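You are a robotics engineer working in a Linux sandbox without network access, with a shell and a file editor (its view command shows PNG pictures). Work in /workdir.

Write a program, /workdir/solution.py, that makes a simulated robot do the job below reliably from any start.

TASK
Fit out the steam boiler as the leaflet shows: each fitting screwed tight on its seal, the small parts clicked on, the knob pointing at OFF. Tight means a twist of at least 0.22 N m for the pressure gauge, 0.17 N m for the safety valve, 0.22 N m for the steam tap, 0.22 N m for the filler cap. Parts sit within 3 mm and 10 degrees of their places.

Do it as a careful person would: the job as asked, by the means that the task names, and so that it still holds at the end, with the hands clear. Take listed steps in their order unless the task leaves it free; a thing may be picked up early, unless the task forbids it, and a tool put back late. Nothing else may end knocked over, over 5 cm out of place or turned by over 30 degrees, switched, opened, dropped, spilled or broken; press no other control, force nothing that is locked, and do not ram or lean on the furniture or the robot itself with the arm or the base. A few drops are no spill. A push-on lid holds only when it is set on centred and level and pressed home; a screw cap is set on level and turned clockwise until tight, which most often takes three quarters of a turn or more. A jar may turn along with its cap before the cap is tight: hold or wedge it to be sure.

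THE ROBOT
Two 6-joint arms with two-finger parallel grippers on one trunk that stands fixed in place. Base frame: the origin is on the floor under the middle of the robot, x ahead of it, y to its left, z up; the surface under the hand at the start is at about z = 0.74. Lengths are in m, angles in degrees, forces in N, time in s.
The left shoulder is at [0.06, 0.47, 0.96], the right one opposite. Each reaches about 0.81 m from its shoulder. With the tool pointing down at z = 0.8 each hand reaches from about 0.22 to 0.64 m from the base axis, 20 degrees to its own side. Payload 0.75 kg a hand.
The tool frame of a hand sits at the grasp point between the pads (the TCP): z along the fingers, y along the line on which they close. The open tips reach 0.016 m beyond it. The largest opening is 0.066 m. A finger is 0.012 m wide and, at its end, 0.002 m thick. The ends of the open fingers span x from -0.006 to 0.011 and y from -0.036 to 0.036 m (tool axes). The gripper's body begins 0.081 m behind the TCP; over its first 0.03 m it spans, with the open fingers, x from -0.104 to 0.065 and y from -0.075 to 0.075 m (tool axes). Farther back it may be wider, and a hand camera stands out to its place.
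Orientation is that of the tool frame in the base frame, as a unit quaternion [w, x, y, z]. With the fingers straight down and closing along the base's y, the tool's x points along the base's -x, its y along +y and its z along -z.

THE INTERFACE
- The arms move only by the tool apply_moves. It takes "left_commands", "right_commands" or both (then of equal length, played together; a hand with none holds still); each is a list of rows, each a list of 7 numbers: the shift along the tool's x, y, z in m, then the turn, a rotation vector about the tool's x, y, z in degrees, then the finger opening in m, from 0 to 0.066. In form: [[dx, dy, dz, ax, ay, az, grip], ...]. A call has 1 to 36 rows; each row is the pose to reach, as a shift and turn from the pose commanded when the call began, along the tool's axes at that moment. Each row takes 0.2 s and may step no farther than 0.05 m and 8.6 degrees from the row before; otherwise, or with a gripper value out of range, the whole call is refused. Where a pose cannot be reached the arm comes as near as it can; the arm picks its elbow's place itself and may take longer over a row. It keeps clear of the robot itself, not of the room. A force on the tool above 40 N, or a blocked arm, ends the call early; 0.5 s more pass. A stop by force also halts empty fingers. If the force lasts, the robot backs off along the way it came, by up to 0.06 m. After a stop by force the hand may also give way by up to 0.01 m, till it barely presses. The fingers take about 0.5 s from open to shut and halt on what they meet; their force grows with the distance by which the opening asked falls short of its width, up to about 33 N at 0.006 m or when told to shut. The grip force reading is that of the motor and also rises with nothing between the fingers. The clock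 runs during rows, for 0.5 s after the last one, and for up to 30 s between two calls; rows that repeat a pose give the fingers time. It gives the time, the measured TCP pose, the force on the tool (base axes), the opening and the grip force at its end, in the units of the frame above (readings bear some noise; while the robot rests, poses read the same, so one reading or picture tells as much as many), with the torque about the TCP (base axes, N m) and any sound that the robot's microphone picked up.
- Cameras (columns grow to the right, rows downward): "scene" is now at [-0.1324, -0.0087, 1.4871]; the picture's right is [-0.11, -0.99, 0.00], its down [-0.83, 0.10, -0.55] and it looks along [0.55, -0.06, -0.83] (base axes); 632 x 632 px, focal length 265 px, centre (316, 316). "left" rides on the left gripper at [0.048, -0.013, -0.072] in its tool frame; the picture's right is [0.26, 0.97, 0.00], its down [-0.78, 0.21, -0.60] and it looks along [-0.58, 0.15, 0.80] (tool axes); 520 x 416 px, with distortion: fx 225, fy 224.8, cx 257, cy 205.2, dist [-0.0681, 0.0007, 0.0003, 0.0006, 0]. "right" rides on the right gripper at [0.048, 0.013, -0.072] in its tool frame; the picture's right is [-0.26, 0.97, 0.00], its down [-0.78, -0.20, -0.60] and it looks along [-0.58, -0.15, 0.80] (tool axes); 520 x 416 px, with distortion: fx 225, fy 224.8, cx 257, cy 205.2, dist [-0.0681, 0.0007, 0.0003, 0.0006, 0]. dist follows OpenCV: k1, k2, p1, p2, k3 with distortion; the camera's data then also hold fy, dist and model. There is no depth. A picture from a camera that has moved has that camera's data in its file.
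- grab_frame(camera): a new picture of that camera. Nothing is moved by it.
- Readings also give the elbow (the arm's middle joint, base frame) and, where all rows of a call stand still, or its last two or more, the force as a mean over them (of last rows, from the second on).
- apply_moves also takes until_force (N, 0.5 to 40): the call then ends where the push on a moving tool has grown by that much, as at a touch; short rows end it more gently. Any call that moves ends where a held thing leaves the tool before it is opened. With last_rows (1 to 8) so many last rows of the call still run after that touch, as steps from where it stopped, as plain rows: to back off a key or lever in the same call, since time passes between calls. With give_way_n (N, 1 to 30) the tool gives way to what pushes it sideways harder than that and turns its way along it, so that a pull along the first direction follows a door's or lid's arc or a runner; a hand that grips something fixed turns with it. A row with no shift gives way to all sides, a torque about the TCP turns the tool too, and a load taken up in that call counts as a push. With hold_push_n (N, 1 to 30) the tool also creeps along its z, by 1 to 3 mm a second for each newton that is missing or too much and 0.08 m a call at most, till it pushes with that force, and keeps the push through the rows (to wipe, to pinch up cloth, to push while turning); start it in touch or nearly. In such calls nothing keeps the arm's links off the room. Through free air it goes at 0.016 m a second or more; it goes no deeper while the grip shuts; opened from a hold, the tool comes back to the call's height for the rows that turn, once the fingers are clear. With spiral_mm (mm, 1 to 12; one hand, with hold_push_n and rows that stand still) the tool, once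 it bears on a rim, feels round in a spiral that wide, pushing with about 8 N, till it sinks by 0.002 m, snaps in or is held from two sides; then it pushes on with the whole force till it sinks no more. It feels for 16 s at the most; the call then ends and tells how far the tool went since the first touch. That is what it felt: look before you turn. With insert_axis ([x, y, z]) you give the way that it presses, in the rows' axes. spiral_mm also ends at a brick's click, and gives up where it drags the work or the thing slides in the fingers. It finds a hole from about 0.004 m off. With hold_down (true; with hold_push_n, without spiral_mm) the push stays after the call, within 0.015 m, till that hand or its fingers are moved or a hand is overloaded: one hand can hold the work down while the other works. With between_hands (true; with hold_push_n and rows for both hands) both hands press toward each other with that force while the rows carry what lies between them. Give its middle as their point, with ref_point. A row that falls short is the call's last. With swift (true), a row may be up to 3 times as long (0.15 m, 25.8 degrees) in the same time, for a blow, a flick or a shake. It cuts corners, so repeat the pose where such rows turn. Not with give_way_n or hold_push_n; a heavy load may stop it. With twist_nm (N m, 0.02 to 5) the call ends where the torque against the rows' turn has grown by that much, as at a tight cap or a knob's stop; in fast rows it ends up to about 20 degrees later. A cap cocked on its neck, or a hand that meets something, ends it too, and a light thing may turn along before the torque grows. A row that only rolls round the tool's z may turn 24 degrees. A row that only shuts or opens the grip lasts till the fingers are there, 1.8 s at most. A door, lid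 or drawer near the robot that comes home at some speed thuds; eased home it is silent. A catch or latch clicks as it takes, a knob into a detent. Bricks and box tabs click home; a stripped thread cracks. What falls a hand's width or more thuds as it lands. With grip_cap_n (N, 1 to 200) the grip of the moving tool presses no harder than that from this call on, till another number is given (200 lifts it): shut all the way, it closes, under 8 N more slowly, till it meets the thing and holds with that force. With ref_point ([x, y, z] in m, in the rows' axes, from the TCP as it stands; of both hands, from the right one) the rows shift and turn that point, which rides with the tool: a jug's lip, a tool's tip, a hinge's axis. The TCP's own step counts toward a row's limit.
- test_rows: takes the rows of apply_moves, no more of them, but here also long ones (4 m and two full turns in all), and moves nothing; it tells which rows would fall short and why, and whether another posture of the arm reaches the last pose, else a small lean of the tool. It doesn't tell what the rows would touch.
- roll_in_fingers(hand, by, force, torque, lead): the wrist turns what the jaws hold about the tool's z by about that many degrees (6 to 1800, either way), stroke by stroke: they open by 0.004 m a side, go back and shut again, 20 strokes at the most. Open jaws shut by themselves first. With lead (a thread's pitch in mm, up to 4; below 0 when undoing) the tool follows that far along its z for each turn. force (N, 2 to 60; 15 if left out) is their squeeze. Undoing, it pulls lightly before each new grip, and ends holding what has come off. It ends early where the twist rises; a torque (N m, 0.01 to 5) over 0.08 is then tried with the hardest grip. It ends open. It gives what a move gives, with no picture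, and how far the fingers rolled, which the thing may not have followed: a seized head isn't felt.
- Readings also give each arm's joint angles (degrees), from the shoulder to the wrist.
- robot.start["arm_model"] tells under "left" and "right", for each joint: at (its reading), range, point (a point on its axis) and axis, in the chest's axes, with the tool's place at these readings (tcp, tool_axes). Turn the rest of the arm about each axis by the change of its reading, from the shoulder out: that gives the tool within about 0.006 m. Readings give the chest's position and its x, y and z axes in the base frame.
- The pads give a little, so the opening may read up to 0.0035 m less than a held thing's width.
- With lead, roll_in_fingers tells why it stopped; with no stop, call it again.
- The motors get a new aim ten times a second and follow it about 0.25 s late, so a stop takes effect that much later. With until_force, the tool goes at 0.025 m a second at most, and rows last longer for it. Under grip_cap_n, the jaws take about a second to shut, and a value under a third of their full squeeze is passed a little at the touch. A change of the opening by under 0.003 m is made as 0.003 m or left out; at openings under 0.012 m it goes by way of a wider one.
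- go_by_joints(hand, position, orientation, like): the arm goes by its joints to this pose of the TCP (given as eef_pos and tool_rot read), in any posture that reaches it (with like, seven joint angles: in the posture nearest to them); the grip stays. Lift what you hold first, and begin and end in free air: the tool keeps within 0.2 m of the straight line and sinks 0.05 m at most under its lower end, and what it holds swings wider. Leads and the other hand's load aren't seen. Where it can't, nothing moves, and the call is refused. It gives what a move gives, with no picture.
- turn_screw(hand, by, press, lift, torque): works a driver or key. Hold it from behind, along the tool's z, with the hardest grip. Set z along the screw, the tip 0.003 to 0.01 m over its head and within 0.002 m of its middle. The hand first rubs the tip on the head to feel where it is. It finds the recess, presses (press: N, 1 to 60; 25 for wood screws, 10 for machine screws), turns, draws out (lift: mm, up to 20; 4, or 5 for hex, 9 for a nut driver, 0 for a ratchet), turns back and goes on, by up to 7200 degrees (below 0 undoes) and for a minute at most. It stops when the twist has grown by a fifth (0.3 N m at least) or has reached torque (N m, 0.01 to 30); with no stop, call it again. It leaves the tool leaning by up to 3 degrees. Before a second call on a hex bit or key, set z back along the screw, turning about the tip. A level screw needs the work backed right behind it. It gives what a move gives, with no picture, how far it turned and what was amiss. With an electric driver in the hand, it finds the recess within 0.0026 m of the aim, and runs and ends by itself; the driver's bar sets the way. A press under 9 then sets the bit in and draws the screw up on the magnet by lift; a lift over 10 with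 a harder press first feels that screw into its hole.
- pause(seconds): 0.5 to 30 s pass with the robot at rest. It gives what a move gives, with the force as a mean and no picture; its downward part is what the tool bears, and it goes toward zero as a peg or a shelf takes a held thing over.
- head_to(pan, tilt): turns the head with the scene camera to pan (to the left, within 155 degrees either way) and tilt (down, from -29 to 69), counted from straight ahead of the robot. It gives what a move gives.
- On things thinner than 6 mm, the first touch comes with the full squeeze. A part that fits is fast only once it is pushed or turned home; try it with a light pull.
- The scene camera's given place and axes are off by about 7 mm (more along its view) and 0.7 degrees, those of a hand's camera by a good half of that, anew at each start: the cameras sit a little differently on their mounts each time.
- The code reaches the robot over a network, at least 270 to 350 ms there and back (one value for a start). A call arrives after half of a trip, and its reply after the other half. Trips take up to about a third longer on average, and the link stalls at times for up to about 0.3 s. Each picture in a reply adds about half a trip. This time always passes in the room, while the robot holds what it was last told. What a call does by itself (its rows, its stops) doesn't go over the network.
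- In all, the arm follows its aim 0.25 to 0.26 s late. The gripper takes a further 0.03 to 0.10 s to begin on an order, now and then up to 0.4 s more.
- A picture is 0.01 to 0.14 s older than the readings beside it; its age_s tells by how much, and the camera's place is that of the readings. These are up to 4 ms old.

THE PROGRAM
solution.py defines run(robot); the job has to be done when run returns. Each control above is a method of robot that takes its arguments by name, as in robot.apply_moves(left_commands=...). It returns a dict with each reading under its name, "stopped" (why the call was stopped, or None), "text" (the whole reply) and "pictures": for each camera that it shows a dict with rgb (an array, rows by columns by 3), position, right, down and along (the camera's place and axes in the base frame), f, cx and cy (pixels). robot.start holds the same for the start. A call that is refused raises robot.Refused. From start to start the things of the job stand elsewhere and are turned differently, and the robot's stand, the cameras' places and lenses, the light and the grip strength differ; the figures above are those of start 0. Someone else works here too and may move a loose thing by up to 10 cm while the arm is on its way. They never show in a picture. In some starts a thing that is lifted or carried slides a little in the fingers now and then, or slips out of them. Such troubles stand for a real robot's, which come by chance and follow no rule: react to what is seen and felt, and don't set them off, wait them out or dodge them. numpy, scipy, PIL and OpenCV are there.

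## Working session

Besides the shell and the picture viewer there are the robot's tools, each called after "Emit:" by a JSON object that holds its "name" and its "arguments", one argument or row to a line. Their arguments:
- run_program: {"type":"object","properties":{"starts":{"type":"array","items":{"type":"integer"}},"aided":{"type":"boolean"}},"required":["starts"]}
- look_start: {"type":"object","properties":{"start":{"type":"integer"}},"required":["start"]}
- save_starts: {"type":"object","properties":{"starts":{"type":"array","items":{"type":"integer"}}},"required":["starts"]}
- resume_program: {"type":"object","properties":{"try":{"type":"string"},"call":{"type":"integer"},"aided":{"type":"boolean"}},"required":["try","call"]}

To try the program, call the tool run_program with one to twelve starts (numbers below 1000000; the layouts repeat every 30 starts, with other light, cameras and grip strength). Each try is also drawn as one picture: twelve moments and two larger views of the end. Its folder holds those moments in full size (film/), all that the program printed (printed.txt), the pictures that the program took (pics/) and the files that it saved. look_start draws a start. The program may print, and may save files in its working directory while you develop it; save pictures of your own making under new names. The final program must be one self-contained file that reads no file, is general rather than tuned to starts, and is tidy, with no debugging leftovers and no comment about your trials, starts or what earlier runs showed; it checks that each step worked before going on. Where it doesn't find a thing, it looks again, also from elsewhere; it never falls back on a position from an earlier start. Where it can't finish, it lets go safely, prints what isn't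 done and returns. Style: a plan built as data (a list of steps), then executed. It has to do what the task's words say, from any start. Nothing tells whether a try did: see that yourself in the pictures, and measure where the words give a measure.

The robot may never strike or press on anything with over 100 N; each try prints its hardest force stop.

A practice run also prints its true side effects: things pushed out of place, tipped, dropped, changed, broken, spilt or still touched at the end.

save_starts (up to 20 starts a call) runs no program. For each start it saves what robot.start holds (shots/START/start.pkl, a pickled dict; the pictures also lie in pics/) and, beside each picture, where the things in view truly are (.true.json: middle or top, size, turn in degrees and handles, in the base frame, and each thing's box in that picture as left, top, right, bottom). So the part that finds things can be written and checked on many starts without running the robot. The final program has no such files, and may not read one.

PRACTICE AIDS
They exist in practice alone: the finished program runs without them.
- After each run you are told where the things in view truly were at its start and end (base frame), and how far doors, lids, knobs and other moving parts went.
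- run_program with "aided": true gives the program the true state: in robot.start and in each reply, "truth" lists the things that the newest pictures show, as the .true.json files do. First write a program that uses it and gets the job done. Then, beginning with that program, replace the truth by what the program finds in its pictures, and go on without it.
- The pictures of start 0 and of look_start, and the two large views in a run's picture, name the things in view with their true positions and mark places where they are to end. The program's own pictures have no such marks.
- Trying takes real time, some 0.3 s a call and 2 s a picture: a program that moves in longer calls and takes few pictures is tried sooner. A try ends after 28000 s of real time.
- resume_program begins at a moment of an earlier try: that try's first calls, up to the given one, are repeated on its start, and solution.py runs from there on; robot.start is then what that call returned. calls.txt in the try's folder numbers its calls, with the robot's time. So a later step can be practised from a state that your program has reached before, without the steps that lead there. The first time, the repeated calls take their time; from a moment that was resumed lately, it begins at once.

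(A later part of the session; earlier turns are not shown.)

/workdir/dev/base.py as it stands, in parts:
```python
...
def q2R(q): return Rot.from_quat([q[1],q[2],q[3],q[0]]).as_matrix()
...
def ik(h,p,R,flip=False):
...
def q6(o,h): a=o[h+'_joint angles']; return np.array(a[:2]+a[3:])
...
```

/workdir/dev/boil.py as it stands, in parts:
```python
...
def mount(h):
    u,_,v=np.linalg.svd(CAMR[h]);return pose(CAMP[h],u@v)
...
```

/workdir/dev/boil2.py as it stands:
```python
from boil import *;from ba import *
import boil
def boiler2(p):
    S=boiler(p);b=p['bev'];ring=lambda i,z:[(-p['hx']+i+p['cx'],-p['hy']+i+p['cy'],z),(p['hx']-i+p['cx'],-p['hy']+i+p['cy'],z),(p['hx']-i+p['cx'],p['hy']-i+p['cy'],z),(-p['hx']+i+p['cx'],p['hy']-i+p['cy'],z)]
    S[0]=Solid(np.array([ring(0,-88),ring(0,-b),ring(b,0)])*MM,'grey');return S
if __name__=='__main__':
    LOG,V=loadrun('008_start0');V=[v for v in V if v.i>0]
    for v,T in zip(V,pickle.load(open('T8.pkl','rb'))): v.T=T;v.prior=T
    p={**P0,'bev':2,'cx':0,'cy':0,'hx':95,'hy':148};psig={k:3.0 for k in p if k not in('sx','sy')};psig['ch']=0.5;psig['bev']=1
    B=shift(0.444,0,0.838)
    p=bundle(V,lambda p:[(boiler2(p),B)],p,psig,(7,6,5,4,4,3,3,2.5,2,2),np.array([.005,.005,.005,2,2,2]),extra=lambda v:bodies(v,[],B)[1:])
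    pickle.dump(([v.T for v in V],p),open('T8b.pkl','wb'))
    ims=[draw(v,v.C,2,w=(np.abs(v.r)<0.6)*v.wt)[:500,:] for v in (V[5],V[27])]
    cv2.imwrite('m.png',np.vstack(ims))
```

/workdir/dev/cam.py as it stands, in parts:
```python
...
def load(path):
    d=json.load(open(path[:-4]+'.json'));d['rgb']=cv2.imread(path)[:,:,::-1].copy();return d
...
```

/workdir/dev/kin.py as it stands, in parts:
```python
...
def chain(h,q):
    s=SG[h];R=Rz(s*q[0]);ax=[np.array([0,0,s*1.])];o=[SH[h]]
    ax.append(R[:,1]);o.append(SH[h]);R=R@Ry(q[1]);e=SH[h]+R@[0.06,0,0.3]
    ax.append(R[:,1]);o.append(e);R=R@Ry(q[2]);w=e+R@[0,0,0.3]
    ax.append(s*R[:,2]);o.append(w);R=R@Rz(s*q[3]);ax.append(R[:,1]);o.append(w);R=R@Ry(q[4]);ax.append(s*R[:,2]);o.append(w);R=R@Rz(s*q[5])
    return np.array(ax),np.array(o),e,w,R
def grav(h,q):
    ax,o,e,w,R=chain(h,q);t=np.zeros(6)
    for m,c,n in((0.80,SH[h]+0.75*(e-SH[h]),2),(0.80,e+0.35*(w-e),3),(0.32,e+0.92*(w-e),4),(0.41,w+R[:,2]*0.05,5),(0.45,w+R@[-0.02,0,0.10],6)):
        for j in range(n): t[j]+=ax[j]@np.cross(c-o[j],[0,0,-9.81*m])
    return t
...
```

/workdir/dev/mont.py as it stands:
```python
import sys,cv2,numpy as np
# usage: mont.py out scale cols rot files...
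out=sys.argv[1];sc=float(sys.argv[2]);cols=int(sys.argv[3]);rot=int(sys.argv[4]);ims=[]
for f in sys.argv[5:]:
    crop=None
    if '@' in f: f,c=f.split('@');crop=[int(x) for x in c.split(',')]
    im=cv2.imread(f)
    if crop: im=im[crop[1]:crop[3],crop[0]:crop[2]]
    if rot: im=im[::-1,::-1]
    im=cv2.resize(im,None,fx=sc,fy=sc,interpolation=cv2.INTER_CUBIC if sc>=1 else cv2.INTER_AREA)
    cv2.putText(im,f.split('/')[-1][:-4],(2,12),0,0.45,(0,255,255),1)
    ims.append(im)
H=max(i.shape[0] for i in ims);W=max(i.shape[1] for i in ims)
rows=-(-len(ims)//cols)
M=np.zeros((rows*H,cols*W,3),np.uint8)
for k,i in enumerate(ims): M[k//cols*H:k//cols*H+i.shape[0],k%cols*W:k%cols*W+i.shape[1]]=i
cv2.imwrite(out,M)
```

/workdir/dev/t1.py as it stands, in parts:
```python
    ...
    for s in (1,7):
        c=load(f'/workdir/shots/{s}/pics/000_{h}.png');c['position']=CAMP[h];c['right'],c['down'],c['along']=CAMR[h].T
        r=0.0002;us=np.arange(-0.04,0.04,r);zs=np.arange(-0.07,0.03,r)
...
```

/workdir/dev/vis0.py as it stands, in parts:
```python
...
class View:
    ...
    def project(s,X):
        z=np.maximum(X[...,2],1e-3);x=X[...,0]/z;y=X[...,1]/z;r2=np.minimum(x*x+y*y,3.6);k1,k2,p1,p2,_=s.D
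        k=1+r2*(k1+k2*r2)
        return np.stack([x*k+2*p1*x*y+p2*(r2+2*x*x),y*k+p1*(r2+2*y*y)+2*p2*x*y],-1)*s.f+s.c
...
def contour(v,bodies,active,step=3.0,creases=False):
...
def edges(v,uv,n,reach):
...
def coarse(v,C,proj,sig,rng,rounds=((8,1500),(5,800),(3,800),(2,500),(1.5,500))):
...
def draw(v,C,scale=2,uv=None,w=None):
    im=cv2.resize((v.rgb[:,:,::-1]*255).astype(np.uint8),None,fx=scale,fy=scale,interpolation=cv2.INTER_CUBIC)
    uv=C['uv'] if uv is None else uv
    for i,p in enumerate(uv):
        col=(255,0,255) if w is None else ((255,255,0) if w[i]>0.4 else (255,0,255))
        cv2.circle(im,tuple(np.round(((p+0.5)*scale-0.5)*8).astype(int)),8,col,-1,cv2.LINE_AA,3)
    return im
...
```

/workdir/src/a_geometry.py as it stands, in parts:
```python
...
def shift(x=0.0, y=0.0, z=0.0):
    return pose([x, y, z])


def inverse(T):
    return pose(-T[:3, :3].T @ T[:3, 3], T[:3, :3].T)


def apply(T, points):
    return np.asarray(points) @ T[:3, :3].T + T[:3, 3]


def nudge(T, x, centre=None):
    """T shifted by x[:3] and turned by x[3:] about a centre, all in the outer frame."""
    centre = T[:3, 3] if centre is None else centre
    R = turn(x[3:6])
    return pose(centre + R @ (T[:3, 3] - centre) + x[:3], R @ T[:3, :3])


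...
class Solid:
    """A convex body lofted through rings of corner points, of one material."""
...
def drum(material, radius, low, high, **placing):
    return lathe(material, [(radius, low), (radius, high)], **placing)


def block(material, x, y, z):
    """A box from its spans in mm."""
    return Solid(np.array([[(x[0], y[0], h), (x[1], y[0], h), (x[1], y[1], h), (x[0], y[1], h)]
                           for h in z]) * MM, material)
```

View /workdir/dev/m.png

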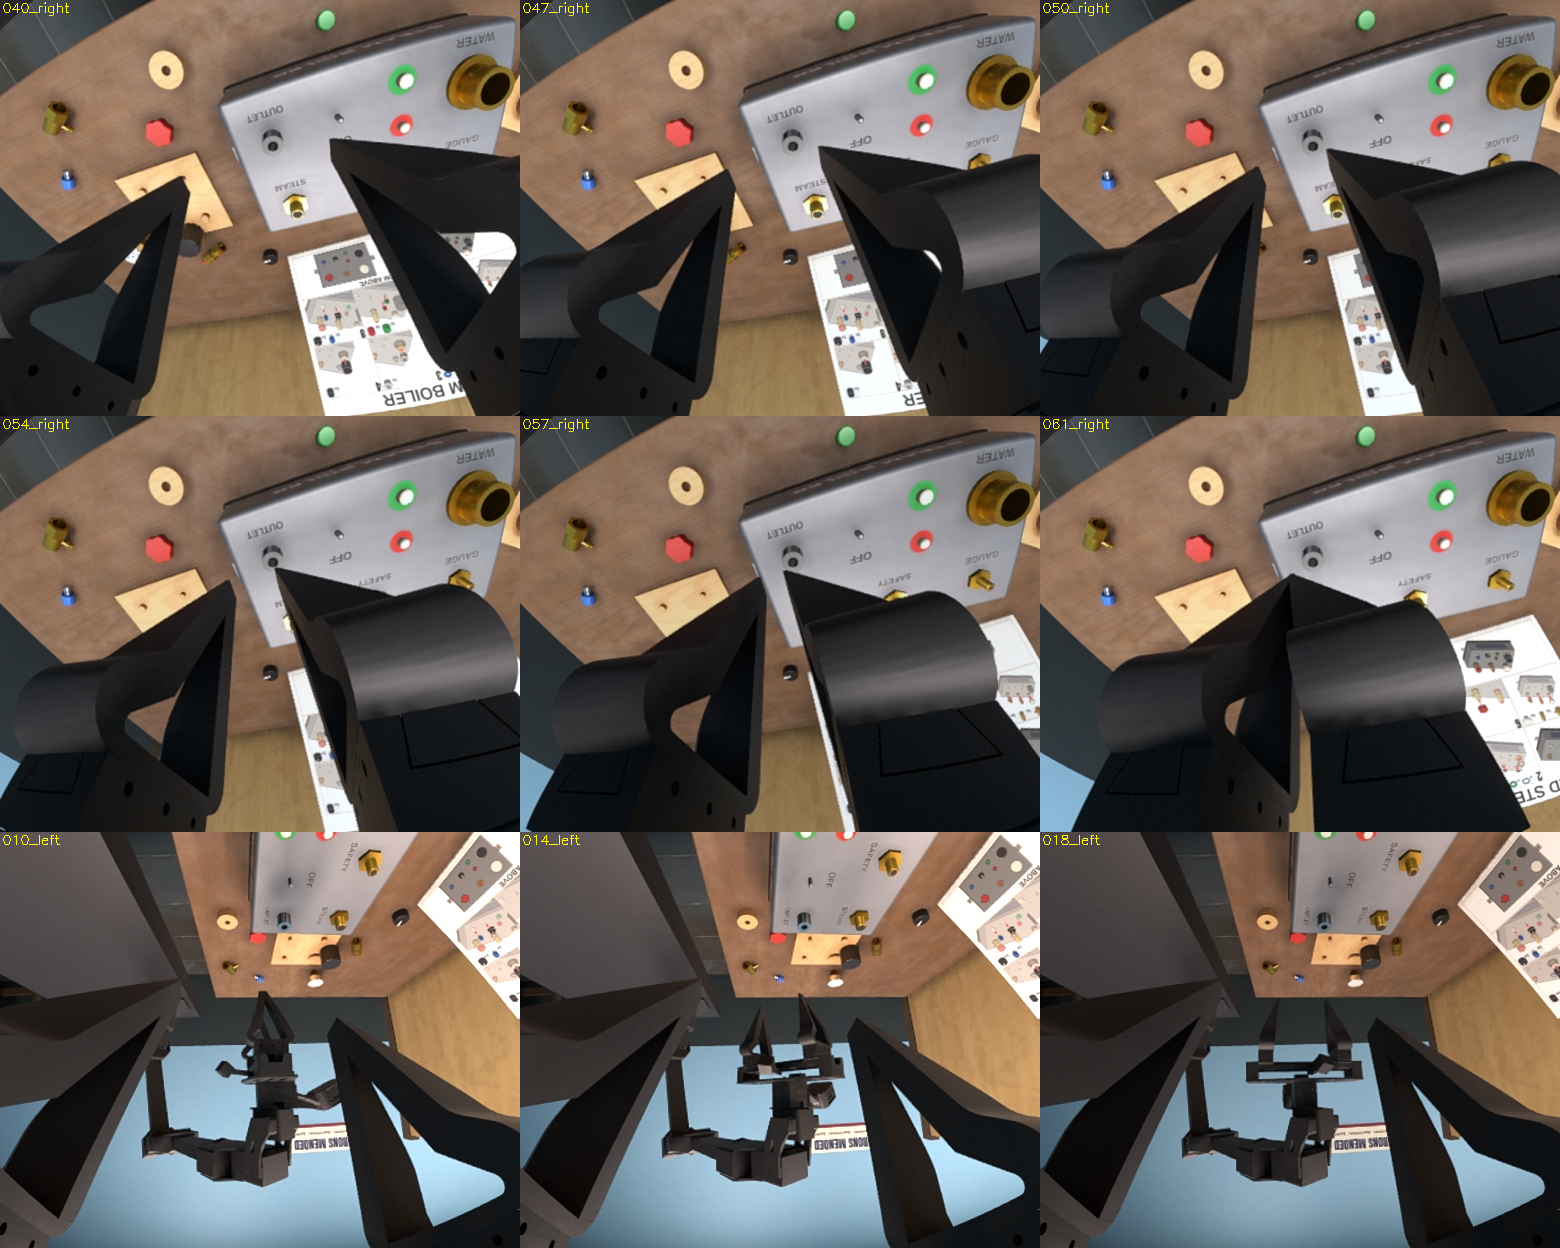

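```bash
cd /workdir/dev && cat > t3.py <<'E'
from kin import *
from base import q2R,Rv
LOG=pickle.load(open('/workdir/runs/008_start0/log.pkl','rb'))
rows=[]
for i,(n,a,o) in enumerate(LOG):
    if n in('note:step','note:rest','note:pic'):
        j=i-1
        while 'left_eef_pos' not in LOG[j][2]: j-=1
        o=LOG[j][2];h=a['h'];qm=ik(h,o[h+'_eef_pos'],q2R(o[h+'_tool_rot']))
        ax,org,e,w,R=chain(h,qm);p=w+R[:,2]*.2
        J=np.c_[np.cross(ax,p-org),ax];tau=J@np.r_[o[h+'_contact_force'],o[h+'_ft_torque']]
        rows.append((n,h,a['q'],qm,grav(h,qm),tau))
for r in rows[:30]: print(r[0][5:],r[1][0],np.round(r[3]-r[2],2),np.round(r[5],2),np.round(r[3]-q6(o,h),2)*0 if 0 else '')
for r in rows:
    if r[0]=='note:pic': print(r[1][0],np.round(r[3]-r[2],2),np.round(r[5],2),np.round(r[4],1))
E
python3 t3.py
```

```text
step r [-0.06 -0.63 -0.32  0.66  0.07 -0.33] [-0.09 -1.54 -1.47 -0.15 -0.06 -0.05] 
step r [-0.06 -0.41 -0.4   0.8   0.06 -0.46] [-0.62 -1.25 -1.27 -0.34 -0.46 -0.02] 
step r [-0.15 -0.69 -0.14  0.9  -0.04 -0.79] [-0.24 -0.99 -0.16 -0.22 -0.03 -0.06] 
step r [-0.31 -0.62 -0.13  1.11 -0.34 -1.16] [-0.4  -1.33 -0.86 -0.34 -0.26 -0.1 ] 
step r [-0.15 -0.52 -0.35  0.71  0.09 -0.92] [-0.22 -0.89  0.08 -0.24  0.12 -0.07] 
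step r [-0.16 -0.74 -0.22  0.78 -0.15 -0.79] [-0.5  -1.47 -1.45 -0.39 -0.28 -0.1 ] 
step r [ 0.08 -0.47  0.    0.88  0.13 -0.45] [-0.36 -0.35  1.03 -0.07  0.77  0.04] 
step r [ 0.2  -0.18  0.2   1.1   0.4  -0.67] [-0.11  0.43  1.46  0.1   0.97  0.09] 
step r [ 0.02 -0.03  0.32  1.19  0.44 -0.85] [ 0.3   1.12  2.68 -0.03  1.39 -0.06] 
step r [-0.02  0.32  0.31  1.34  0.52 -0.71] [0.1  1.62 2.8  0.12 1.22 0.06] 
step r [-0.11  0.51  0.34  1.2   0.29 -0.99] [0.41 1.94 2.28 0.37 0.73 0.11] 
step r [ 0.06  0.7   0.47  1.    0.2  -0.74] [0.27 1.76 1.68 0.23 0.63 0.03] 
step r [ 0.11  1.01  0.19  1.    0.61 -0.51] [0.41 2.13 1.56 0.32 0.3  0.05] 
step r [ 0.06  1.08  0.45  1.17  0.11 -0.51] [0.24 2.49 1.88 0.27 0.48 0.1 ] 
step r [ 0.2   1.06  0.42  1.1   0.26 -0.63] [-0.05  2.82  2.07  0.06  0.27  0.02] 
step r [ 0.12  1.08  0.29  1.04  0.47 -0.6 ] [ 0.18  2.32  1.41 -0.02  0.25 -0.02] 
step r [ 0.03  1.12  0.3   1.29  0.46 -0.58] [0.39 2.96 1.99 0.31 0.26 0.11] 
step r [ 0.03  1.    0.18  1.17  0.46 -0.7 ] [ 0.47  1.79  0.1   0.09 -0.33 -0.05] 
step r [-0.16  0.75 -0.07  0.92  0.21 -0.89] [ 0.08  0.27 -2.69 -0.1  -1.47 -0.07] 
step r [-0.02  0.49  0.01  0.85 -0.16 -0.76] [-0.28 -0.27 -3.56 -0.08 -1.87  0.  ] 
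step r [ 0.01  0.29 -0.11  0.63 -0.35 -0.39] [-0.15 -0.69 -3.05 -0.2  -1.81 -0.07] 
step r [-0.28  0.02  0.04  1.03 -0.26 -1.01] [ 0.04 -0.12 -0.8  -0.08 -0.8  -0.05] 
step r [-0.23 -0.25 -0.13  0.86 -0.23 -1.  ] [-0.45 -1.08 -2.18 -0.38 -1.15 -0.11] 
step r [-0.32 -0.46 -0.35  0.77  0.12 -1.2 ] [-0.12 -1.22 -2.13 -0.22 -1.02 -0.08] 
rest r [-0.32 -0.46 -0.35  0.77  0.12 -1.2 ] [-0.27 -1.32 -2.27 -0.32 -1.08 -0.1 ] 
rest r [-0.32 -0.46 -0.35  0.77  0.12 -1.2 ] [-0.03 -1.24 -1.97 -0.2  -0.93 -0.1 ] 
rest r [-0.32 -0.46 -0.35  0.77  0.12 -1.2 ] [-0.34 -1.32 -1.96 -0.3  -0.9  -0.07] 
rest r [-0.31 -0.47 -0.33  0.77  0.11 -1.19] [-0.37 -1.34 -2.03 -0.35 -0.9  -0.1 ] 
step r [-0.42 -0.35 -0.6   0.91  0.54 -0.56] [-0.07 -3.48 -2.7  -0.06 -0.69 -0.03] 
step r [-0.31 -0.42 -0.64  0.73  0.43 -0.41] [-0.54 -2.91 -2.41 -0.07 -1.09  0.  ] 
l [-0.27  0.27 -0.45  0.47  0.54 -0.2 ] [-0.12 -2.99 -4.23 -0.   -2.36  0.03] [ 0.  10.7  4.6 -0.   0.3 -0. ]
l [-0.1   1.98 -0.3   0.38 -0.02 -0.43] [-0.14 -0.99 -6.17  0.01 -4.64  0.01] [ 0.   9.4  4.3 -0.1  0.1 -0. ]
l [-0.3  -0.29 -0.1   0.66  0.41 -1.04] [-0.6  -1.65 -3.68 -0.27 -1.38 -0.1 ] [0.  5.4 4.5 0.  0.4 0. ]
l [-0.15 -0.32 -0.44  0.26  0.49  0.11] [-0.02 -3.45 -3.48  0.09 -1.1   0.04] [ 0.   9.   4.5 -0.   0.3 -0. ]
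l [ 0.03  1.07 -0.96  0.31  0.8  -0.03] [-0.03 -3.48 -5.36  0.1  -3.71  0.02] [ 0.  10.5  4.4 -0.1  0.2 -0. ]
l [-0.2  -0.68 -0.31  0.8   0.25 -0.9 ] [-0.44 -3.71 -3.13 -0.16 -0.81 -0.08] [0.  8.  4.3 0.1 0.4 0.1]
l [-0.3  -0.52 -0.6   0.34  0.44 -0.1 ] [ 0.14 -3.36 -3.07  0.03 -0.83 -0.01] [0.  9.  4.5 0.  0.4 0. ]
l [ 0.07  1.34 -0.79  0.21  0.8   0.27] [ 0.38 -0.99 -5.21  0.21 -3.09  0.06] [ 0.   8.1  4.5 -0.1  0.3 -0. ]
l [-0.07  0.58  0.12  0.09  0.3  -0.12] [-0.01 -1.89 -4.4   0.03 -2.75 -0.04] [ 0.   9.7  4.3 -0.   0.1 -0. ]
l [-0.22 -0.57  0.17  0.68 -0.09 -0.62] [ 0.02 -2.63 -3.23 -0.03 -0.9  -0.01] [ 0.   6.5  4.4 -0.   0.4 -0. ]
l [ 0.02 -0.24 -0.51  0.31  0.17 -0.02] [-0.63 -3.44 -3.28 -0.15 -1.16 -0.01] [ 0.  10.   4.5  0.   0.3  0. ]
l [-0.02 -1.03 -0.26  0.97  0.62 -0.53] [ 0.06 -2.5  -2.72  0.01 -0.64 -0.  ] [ 0.   5.8  4.2 -0.   0.4 -0. ]
l [-0.15 -0.32 -0.48  0.36  0.42 -0.14] [-0.28 -3.52 -3.35 -0.06 -1.12 -0.  ] [0.  9.6 4.4 0.  0.3 0. ]
l [-0.26  1.91 -0.04  0.27  0.39  0.07] [-0.85 -1.27 -5.54 -0.31 -4.99  0.02] [ 0.  10.5  4.4 -0.1  0.2 -0. ]
l [-0.13 -0.87 -0.5   0.54  0.7  -0.56] [ 0.58 -2.69 -2.98  0.14 -0.64 -0.03] [ 0.   5.1  4.4 -0.   0.4 -0. ]
l [-0.02 -0.87  0.17  0.09  0.14 -0.12] [-0.68 -2.6  -1.77 -0.08 -0.19  0.03] [ 0.   7.4  4.3 -0.   0.3 -0. ]
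l [ 0.19 -0.6  -0.15 -0.    0.07  0.16] [ 0.45 -3.63 -3.39  0.15 -1.05  0.  ] [0.  8.8 4.5 0.  0.3 0. ]
l [-0.15 -0.51 -0.64  0.14  0.64  0.03] [-0.29 -3.5  -3.2   0.01 -0.89  0.04] [0.  9.2 4.4 0.1 0.3 0. ]
l [ 0.12 -0.4  -0.27  0.31  0.23  0.17] [ 0.56 -2.37 -2.82  0.29 -0.86  0.03] [ 0.   9.   4.2 -0.1 -0.  -0. ]
l [-0.09 -0.65 -0.18 -0.02  0.02 -0.21] [-0.73 -3.16 -2.85 -0.09 -0.74  0.03] [0.  8.5 4.5 0.  0.4 0. ]
l [-0.09 -0.55 -0.13  0.47  0.33 -0.09] [ 0.11 -2.99 -2.95  0.08 -0.95  0.04] [ 0.   9.1  4.5 -0.1  0.3 -0. ]
l [-0.05  0.96 -0.43  0.04  0.43  0.01] [-0.25 -1.2  -4.81 -0.05 -2.98  0.01] [0.  9.  4.5 0.  0.3 0. ]
r [-0.16 -0.46 -0.57  0.63  0.64 -0.24] [-0.3  -2.98 -2.33  0.05 -0.36  0.1 ] [ 0.   6.9  4.3 -0.   0.3 -0. ]
r [-0.29  1.81 -0.35  0.26  0.51 -0.41] [ 0.07 -1.44 -6.29 -0.05 -5.06 -0.04] [ 0.  10.   4.4 -0.1  0.2 -0. ]
r [-0.23  1.9  -0.65  0.26  0.64  0.27] [-0.31 -0.43 -4.37 -0.18 -3.55 -0.01] [ 0.   9.5  4.3 -0.1  0.1 -0. ]
r [-0.09  0.13 -0.51  0.21  0.53 -0.2 ] [-0.49 -1.78 -2.51 -0.13 -0.88 -0.01] [ 0.   8.9  4.3 -0.   0.2 -0. ]
r [-0.14  0.19 -0.96  0.4   0.83 -0.14] [ 0.25 -1.74 -2.59  0.04 -0.82 -0.01] [ 0.   7.4  4.2 -0.1  0.1 -0. ]
r [-0.23  2.1  -0.7   0.19  0.81  0.07] [-0.15 -2.78 -7.23 -0.13 -6.11  0.01] [ 0.  10.6  4.3 -0.   0.1 -0. ]
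r [ 0.05  0.4  -0.35  0.2   0.58  0.06] [-0.37 -1.94 -3.94 -0.   -1.96  0.04] [0.  9.  4.4 0.  0.2 0. ]
r [ 0.06 -0.66 -0.16  0.62  0.41 -0.46] [ 0.28 -2.15 -2.79  0.08 -0.77  0.03] [ 0.   5.7  4.4 -0.1  0.4 -0.1]
r [-0.28 -1.    0.02  0.57  0.44 -0.57] [-0.47 -2.54 -2.43 -0.2  -0.6  -0.09] [ 0.   7.9  4.4 -0.   0.5 -0. ]
r [-0.04 -0.4  -0.33  0.35  0.35  0.21] [ 0.38 -2.33 -2.33  0.28 -0.45  0.06] [ 0.   8.1  4.3 -0.1  0.2 -0. ]
r [ 0.06 -0.86 -0.54  0.37  0.91 -0.18] [-0.21 -2.47 -2.35 -0.02 -0.36  0.03] [ 0.   5.1  4.3 -0.   0.3 -0. ]
r [-0.23 -1.08  0.64  0.33 -0.25 -0.35] [ 0.22 -2.9  -2.59 -0.03 -0.65 -0.07] [0.  8.7 4.5 0.1 0.4 0. ]
r [ 0.04 -0.24 -0.53  0.39  0.44 -0.02] [-0.14 -2.42 -2.21  0.07 -0.42  0.03] [ 0.   9.4  4.3 -0.1  0.1 -0. ]
r [-0.17  0.43 -0.41  0.22  0.33 -0.37] [-0.06 -1.45 -3.21 -0.16 -1.86 -0.05] [0.  9.4 4.3 0.1 0.1 0. ]
r [-0.06 -0.75 -0.43  0.27  0.83  0.14] [-0.49 -2.23 -1.86 -0.09 -0.2   0.03] [ 0.   5.9  4.1 -0.1  0.4 -0. ]
r [ 0.04 -0.48 -0.64  0.46  0.79 -0.09] [ 0.09 -2.08 -1.83  0.01 -0.19  0.03] [ 0.   8.3  4.5 -0.   0.3 -0. ]
r [-0.24 -0.51 -0.28  0.36  0.54 -0.33] [-0.38 -2.86 -2.73 -0.26 -0.77 -0.1 ] [0.  9.3 4.4 0.1 0.2 0. ]
r [-0.25  1.17 -0.39  0.37  0.57 -0.08] [-0.34 -1.79 -4.88 -0.17 -3.57  0.04] [ 0.   9.9  4.3 -0.1  0.1 -0. ]
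r [ 0.02  1.75 -0.17  0.3   0.33 -0.08] [ 0.04 -0.76 -5.75 -0.1  -4.41  0.01] [ 0.   9.5  4.2 -0.1  0.  -0. ]
r [-0.35 -0.81 -0.28  0.55  0.54 -0.89] [ 0.54 -2.22 -2.17  0.03 -0.4  -0.08] [ 0.   7.   4.4 -0.1  0.4 -0. ]
r [-0.02 -0.78 -0.56  0.17  0.86 -0.21] [ 0.41 -2.95 -2.33  0.04 -0.27 -0.05] [ 0.   8.7  4.4 -0.1  0.2 -0. ]
r [-0.13  1.13 -0.07  0.21  0.54 -0.12] [-0.63 -1.48 -5.34 -0.14 -3.9   0.01] [ 0.  10.3  4.4  0.1  0.2  0. ]
```

```bash
cd /workdir && tail -8 runs/007_start0/printed.txt | cut -c1-220; cat runs/007_start0/pics/040_right.json; python3 - <<'E'
import pickle
LOG=pickle.load(open('/workdir/runs/008_start0/log.pkl','rb'))
o=LOG[5][2]
for k,v in o.items(): print(k,repr(v)[:600])
E
python3 dev/mont.py dev/m.png 3.0 2 0 runs/007_start0/pics/0{40,47,54,61}_right.png@140,120,400,260
```

```text
  56.3 r [0.3597, -0.1007, 1.0024] err [-0.3 -0.7  2.4] [0.3 0.1 0.1] F [-1.9, -3.7, 0.8] T [-0.11, 0.16, 0.04] g 0.0661 0.2 
  58.2 r [0.3597, -0.1007, 1.0024] err [-0.3 -0.7  2.4] [0.3 0.1 0.1] F [-2.4, -5.4, -0.2] T [-0.18, 0.15, 0.06] g 0.0661 0.1 
  61.3 r [0.3597, -0.1006, 1.0024] err [-0.3 -0.6  2.4] [0.3 0.1 0.1] F [-3.0, -4.2, -0.6] T [-0.18, 0.05, 0.01] g 0.05 0.0 
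  64.5 r [0.3597, -0.1006, 1.0024] err [-0.3 -0.6  2.4] [0.3 0.1 0.1] F [-4.3, -5.2, -0.5] T [-0.19, 0.01, 0.0] g 0.0399 0.0 
  67.6 r [0.3597, -0.1006, 1.0024] err [-0.3 -0.6  2.4] [0.3 0.1 0.1] F [-4.2, -5.6, -0.3] T [-0.19, 0.07, 0.05] g 0.0301 0.1 
  70.8 r [0.3597, -0.1006, 1.0024] err [-0.3 -0.6  2.4] [0.3 0.1 0.1] F [-3.7, -5.6, -1.0] T [-0.18, 0.04, 0.03] g 0.0199 0.1 
  73.9 r [0.3597, -0.1006, 1.0024] err [-0.3 -0.6  2.4] [0.3 0.1 0.1] F [-3.8, -5.7, 0.2] T [-0.14, 0.06, 0.03] g 0.0101 0.0 
  76.8 r [0.3597, -0.1006, 1.0024] err [-0.3 -0.6  2.4] [0.3 0.1 0.1] F [-3.4, -5.0, -0.5] T [-0.19, 0.07, 0.02] g 0.0 25.8 
{"position": [0.3125, -0.0886, 1.0747], "right": [0.2532, 0.9674, 0.0036], "down": [0.7764, -0.2055, 0.5957], "along": [0.577, -0.148, -0.8032], "f": 225.0, "cx": 257.0, "cy": 205.2, "fy": 224.8, "dist": [-0.0681, 0.0007, 0.0003, 0.0006, 0], "model": "radial", "age_s": 0.046}
```

View /workdir/dev/m.png

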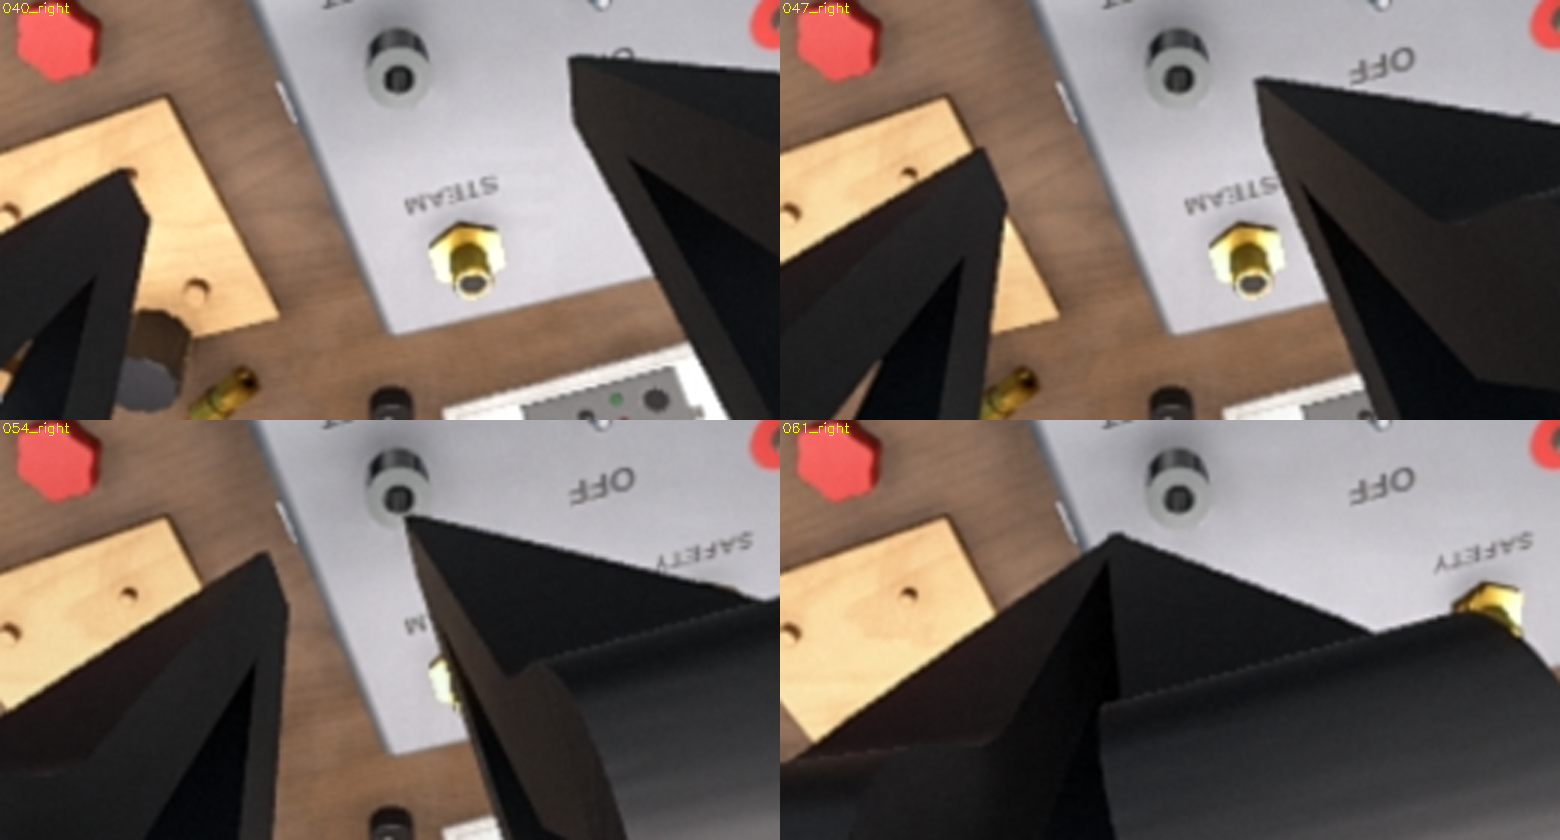

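```bash
cd /workdir/dev && cat > fing.py <<'E'
from boil import *;from ba import *
from scipy.optimize import least_squares
def load(f):
    c=json.load(open(f[:-4]+'.json'));c['rgb']=cv2.imread(f)[:,:,::-1].copy();v=View(c);v.file=f;v.cam=f.split('_')[-1][:-4];return v
if __name__=='__main__':
    v=load('/workdir/runs/007_start0/pics/040_right.png');M=mount('right')
    def tri(obs):
        f=lambda p:np.concatenate([v.project(apply(inverse(M),np.array([p[0],s*(w/2+p[1]),p[2]])*MM))+0.5-uv for w,s,uv in obs])
        s=least_squares(f,[0,0,10.]);print(s.x,np.round(s.fun,1))
    tri([(66.1,1,(330,139.3)),(39.9,1,(298.7,146.3)),(19.9,1,(275.3,152))])
    tri([(66.1,-1,(182.3,176.7)),(39.9,-1,(208,169.7)),(19.9,-1,(228.7,163.7))])
    tri([(66.1,1,(331.3,160.3)),(39.9,1,(301.7,166.7)),(19.9,1,(278.7,171))])
    tri([(66.1,-1,(189.7,192.7)),(39.9,-1,(215.3,188)),(19.9,-1,(236,181.7))])
    # crease corner on the inner face, hole apex, base corners
    tri([(39.9,1,(140+662/3,120+222/3)),(19.9,1,(140+510/3,120+253/3))])
    tri([(66.1,-1,(103,272)),(39.9,-1,(660-520,262)),(19.9,-1,(170,668-416))])
    tri([(66.1,-1,(135,382)),(39.9,-1,(695-520,382)),(19.9,-1,(210,797-416))])
    tri([(66.1,1,(445,352)),(39.9,1,(908-520,364)),(19.9,1,(347,780-416))])
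    tri([(66.1,-1,(32,316)),(39.9,-1,(600-520,310)),(19.9,-1,(125,728-416))])
    tri([(66.1,-1,(150,393)),(39.9,-1,(708-520,395)),(19.9,-1,(220,808-416))])
E
python3 fing.py
```

```text
[ 8.818  0.485 18.051] [-0.  -0.3 -0.   0.2  0.1  0.1]
[ 7.778  1.071 19.706] [-0.2 -0.5  0.1 -0.1  0.1  0.6]
[-0.298  0.113 17.166] [ 0.  -0.6 -0.3 -0.1  0.3  0.7]
[-0.152  0.032 16.509] [-0.   0.5  0.1 -1.  -0.1  0.5]
[ 19.561   6.381 -35.758] [-0.  -0.1  0.   0.1]
[  8.743  11.83  -31.836] [-0.5 -3.9 -0.4 -0.4  0.9  4. ]
[-15.904   6.886 -54.502] [-0.2  0.7  0.5 -0.1 -0.3 -0.6]
[-17.69    7.866 -53.776] [-0.6 -0.3  0.9 -2.7 -0.3  3.1]
[ 19.358   7.863 -53.133] [ 0.2  1.  -0.   3.  -0.3 -3.7]
[-25.129   7.567 -55.161] [-0.1  1.1  0.1 -1.4 -0.1  0.4]
```

```bash
cd /workdir/dev && cat > fing2.py <<'E'
from fing import *
F0=dict(zt=17,a0=-0.2,b0=8.5,i0=0,t0=1.5,a1=-25,b1=23.5,i1=7.5,o1=30,cx=17,cz=-52,cr=13,y1=32)
def finger(p,sg):
    ring=lambda z,a,b,i,o:[(a,sg*i,z),(b,sg*i,z),(b,sg*o,z),(a,sg*o,z)]
    S=[Solid(np.array([ring(-55,p['a1'],p['b1'],p['i1'],p['o1']),ring(p['zt'],p['a0'],p['b0'],p['i0'],p['t0'])])*MM,'finger')]
    S+=[drum('finger',p['cr'],sg*7.5,sg*p['y1'],frame=shift(p['cx']*MM,0,p['cz']*MM)@rot(x=-90))]
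    S+=[block('finger',(-25,28),(sg*7.5,sg*32),(-85,-55))]
    return S
if __name__=='__main__':
    sets=[('right',[(f'/workdir/runs/007_start0/pics/{n:03d}_right.png',w) for n,w in zip((40,47,50,54,57,61),(66.1,39.9,30.1,19.9,10.1,0))])]
    for s in range(32):
        for h in('left','right'): sets.append((h,[(f'/workdir/shots/{s}/pics/000_{h}.png',66.1)]))
    sets=[(h,[(load(f),w) for f,w in L]) for h,L in sets]
    # coarse: shift camera
    p=dict(F0);keys=list(p);rng=np.random.default_rng(0)
    X=[np.zeros(6) for _ in sets];sig=np.array([.003,.003,.003,.4,.4,.4])
    bs=lambda p,M,w:[(finger(p,sg),inverse(M)@shift(y=sg*w/2000)) for sg in(-1,1)]
    for i,(h,L) in enumerate(sets):
        v,w=L[0];M=mount(h);b=bs(p,M,w);C=contour(v,b,[0,1]);C['inner'][:]='black'
        P=apply(M,C['X']);X[i],sc=coarse(v,C,lambda x:v.project(apply(inverse(nudge(M,x)),P)),sig,rng,((10,600),(6,400),(3,400),(2,300)))
    for reach in(7,5,4,3,3,2,2):
        data=[]
        for i,(h,L) in enumerate(sets):
            M=nudge(mount(h),X[i]);R=[];Jp=[];Jc=[];W=[]
            for v,w in L:
                b=bs(p,M,w);C=contour(v,b,[0,1]);k=C['solid']<2;C={a:c[k] for a,c in C.items()};d,wt=edges(v,C['uv'],C['n'],reach);v.C=C;v.d=d
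                def f(p,M):
                    b=bs(p,M,w);Xc=np.zeros((len(d),3))
                    for j in(0,1): m=C['body']==j;Xc[m]=apply(b[j][1],pts(b[j][0],C,m))
                    return ((v.project(Xc)-C['uv'])*C['n']).sum(1)
                f0=f(p,M);R.append(f0-d);W.append(wt*(4 if len(L)>1 else 1))
                Jp.append(np.stack([(f({**p,k:p[k]+1e-3},M)-f0)*1e3 for k in keys],1));Jc.append(np.stack([(f(p,nudge(M,np.eye(6)[j]*sig*1e-3))-f0)*1e3 for j in range(6)],1))
            data.append([np.concatenate(a) for a in(R,W,Jp,Jc)])
        n=len(keys);x=np.zeros(n);xc=[np.zeros(6) for _ in data]
        for it in range(6):
            H=np.eye(n)/9;g=np.array([p[k]-F0[k] for k in keys])/9.;tmp=[]
            for (r,w,Jp,Jc),c,x0 in zip(data,xc,X):
                rr=r+Jp@x+Jc@c;Wt=w/(1+(rr/(0.25*reach))**2)**2/2**2
                A=np.linalg.inv(Jc.T@(Wt[:,None]*Jc)+np.eye(6));Bm=Jp.T@(Wt[:,None]*Jc);gc=Jc.T@(Wt*r)+x0/sig
                H+=Jp.T@(Wt[:,None]*Jp)-Bm@A@Bm.T;g+=Jp.T@(Wt*r)-Bm@A@gc;tmp.append((A,Bm,gc))
            x=-np.linalg.solve(H,g);xc=[-A@(gc+Bm.T@x) for A,Bm,gc in tmp]
        for k,a in zip(keys,x): p[k]+=a
        X=[a+c*sig for a,c in zip(X,xc)]
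        rr=np.concatenate([(r+Jp@x+Jc@c)[w>0.3] for (r,w,Jp,Jc),c in zip(data,xc)]);print(reach,np.median(np.abs(rr)),np.mean(np.abs(rr)<0.7))
    print({k:round(a,2) for k,a in p.items()});X=np.array(X)*[1e3,1e3,1e3,1,1,1]
    print(X[:7]);print(X[1::2].mean(0),X[1::2].std(0),X[2::2].mean(0),X[2::2].std(0))
    V=[v for v,w in sets[0][1]][:4]+[sets[i][1][0][0] for i in(3,6)]
    ims=[draw(v,v.C,1,w=1.0*(np.abs(v.d)<0.7)) for v in V];cv2.imwrite('m.png',np.vstack([np.hstack(ims[:3]),np.hstack(ims[3:])]))
E
time python3 fing2.py
```

```text
7 0.1283441684603368 0.8999495786213354
5 0.12147149398258625 0.9237532430095128
4 0.11484687732672075 0.935871453387377
3 0.11408129540050568 0.9452472587321182
3 0.11338418081930146 0.9448310859794113
2 0.11686438502058631 0.9543522860492379
2 0.11696509133480744 0.9538057359702254
{'zt': np.float64(16.01), 'a0': np.float64(-0.65), 'b0': np.float64(9.17), 'i0': np.float64(0.0), 't0': np.float64(1.93), 'a1': np.float64(-26.43), 'b1': np.float64(23.35), 'i1': np.float64(7.13), 'o1': np.float64(32.91), 'cx': np.float64(16.61), 'cz': np.float64(-51.13), 'cr': np.float64(12.96), 'y1': np.float64(30.97)}
[[-0.508 -0.17  -1.374 -0.095  0.398 -0.038]
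 [ 0.99  -0.488  5.102 -0.193  0.087  0.001]
 [-0.299 -0.116 -1.199 -0.074  0.185 -0.028]
 [-5.258  2.35   3.05  -0.025  0.065 -0.189]
 [-1.507 -0.895  3.443 -0.02  -0.284  0.01 ]
 [ 3.264  3.671  3.505 -0.273  0.133 -0.03 ]
 [-0.911  3.195  1.963 -0.212 -0.074  0.245]]
[ 0.184  0.924 -0.302 -0.116  0.005 -0.028] [3.487 2.224 4.141 0.105 0.145 0.116] [-0.113 -0.618  0.233 -0.012 -0.018  0.018] [2.316 2.245 2.916 0.137 0.152 0.143]
real	0m16.396s
user	0m16.007s
sys	0m0.624s
```

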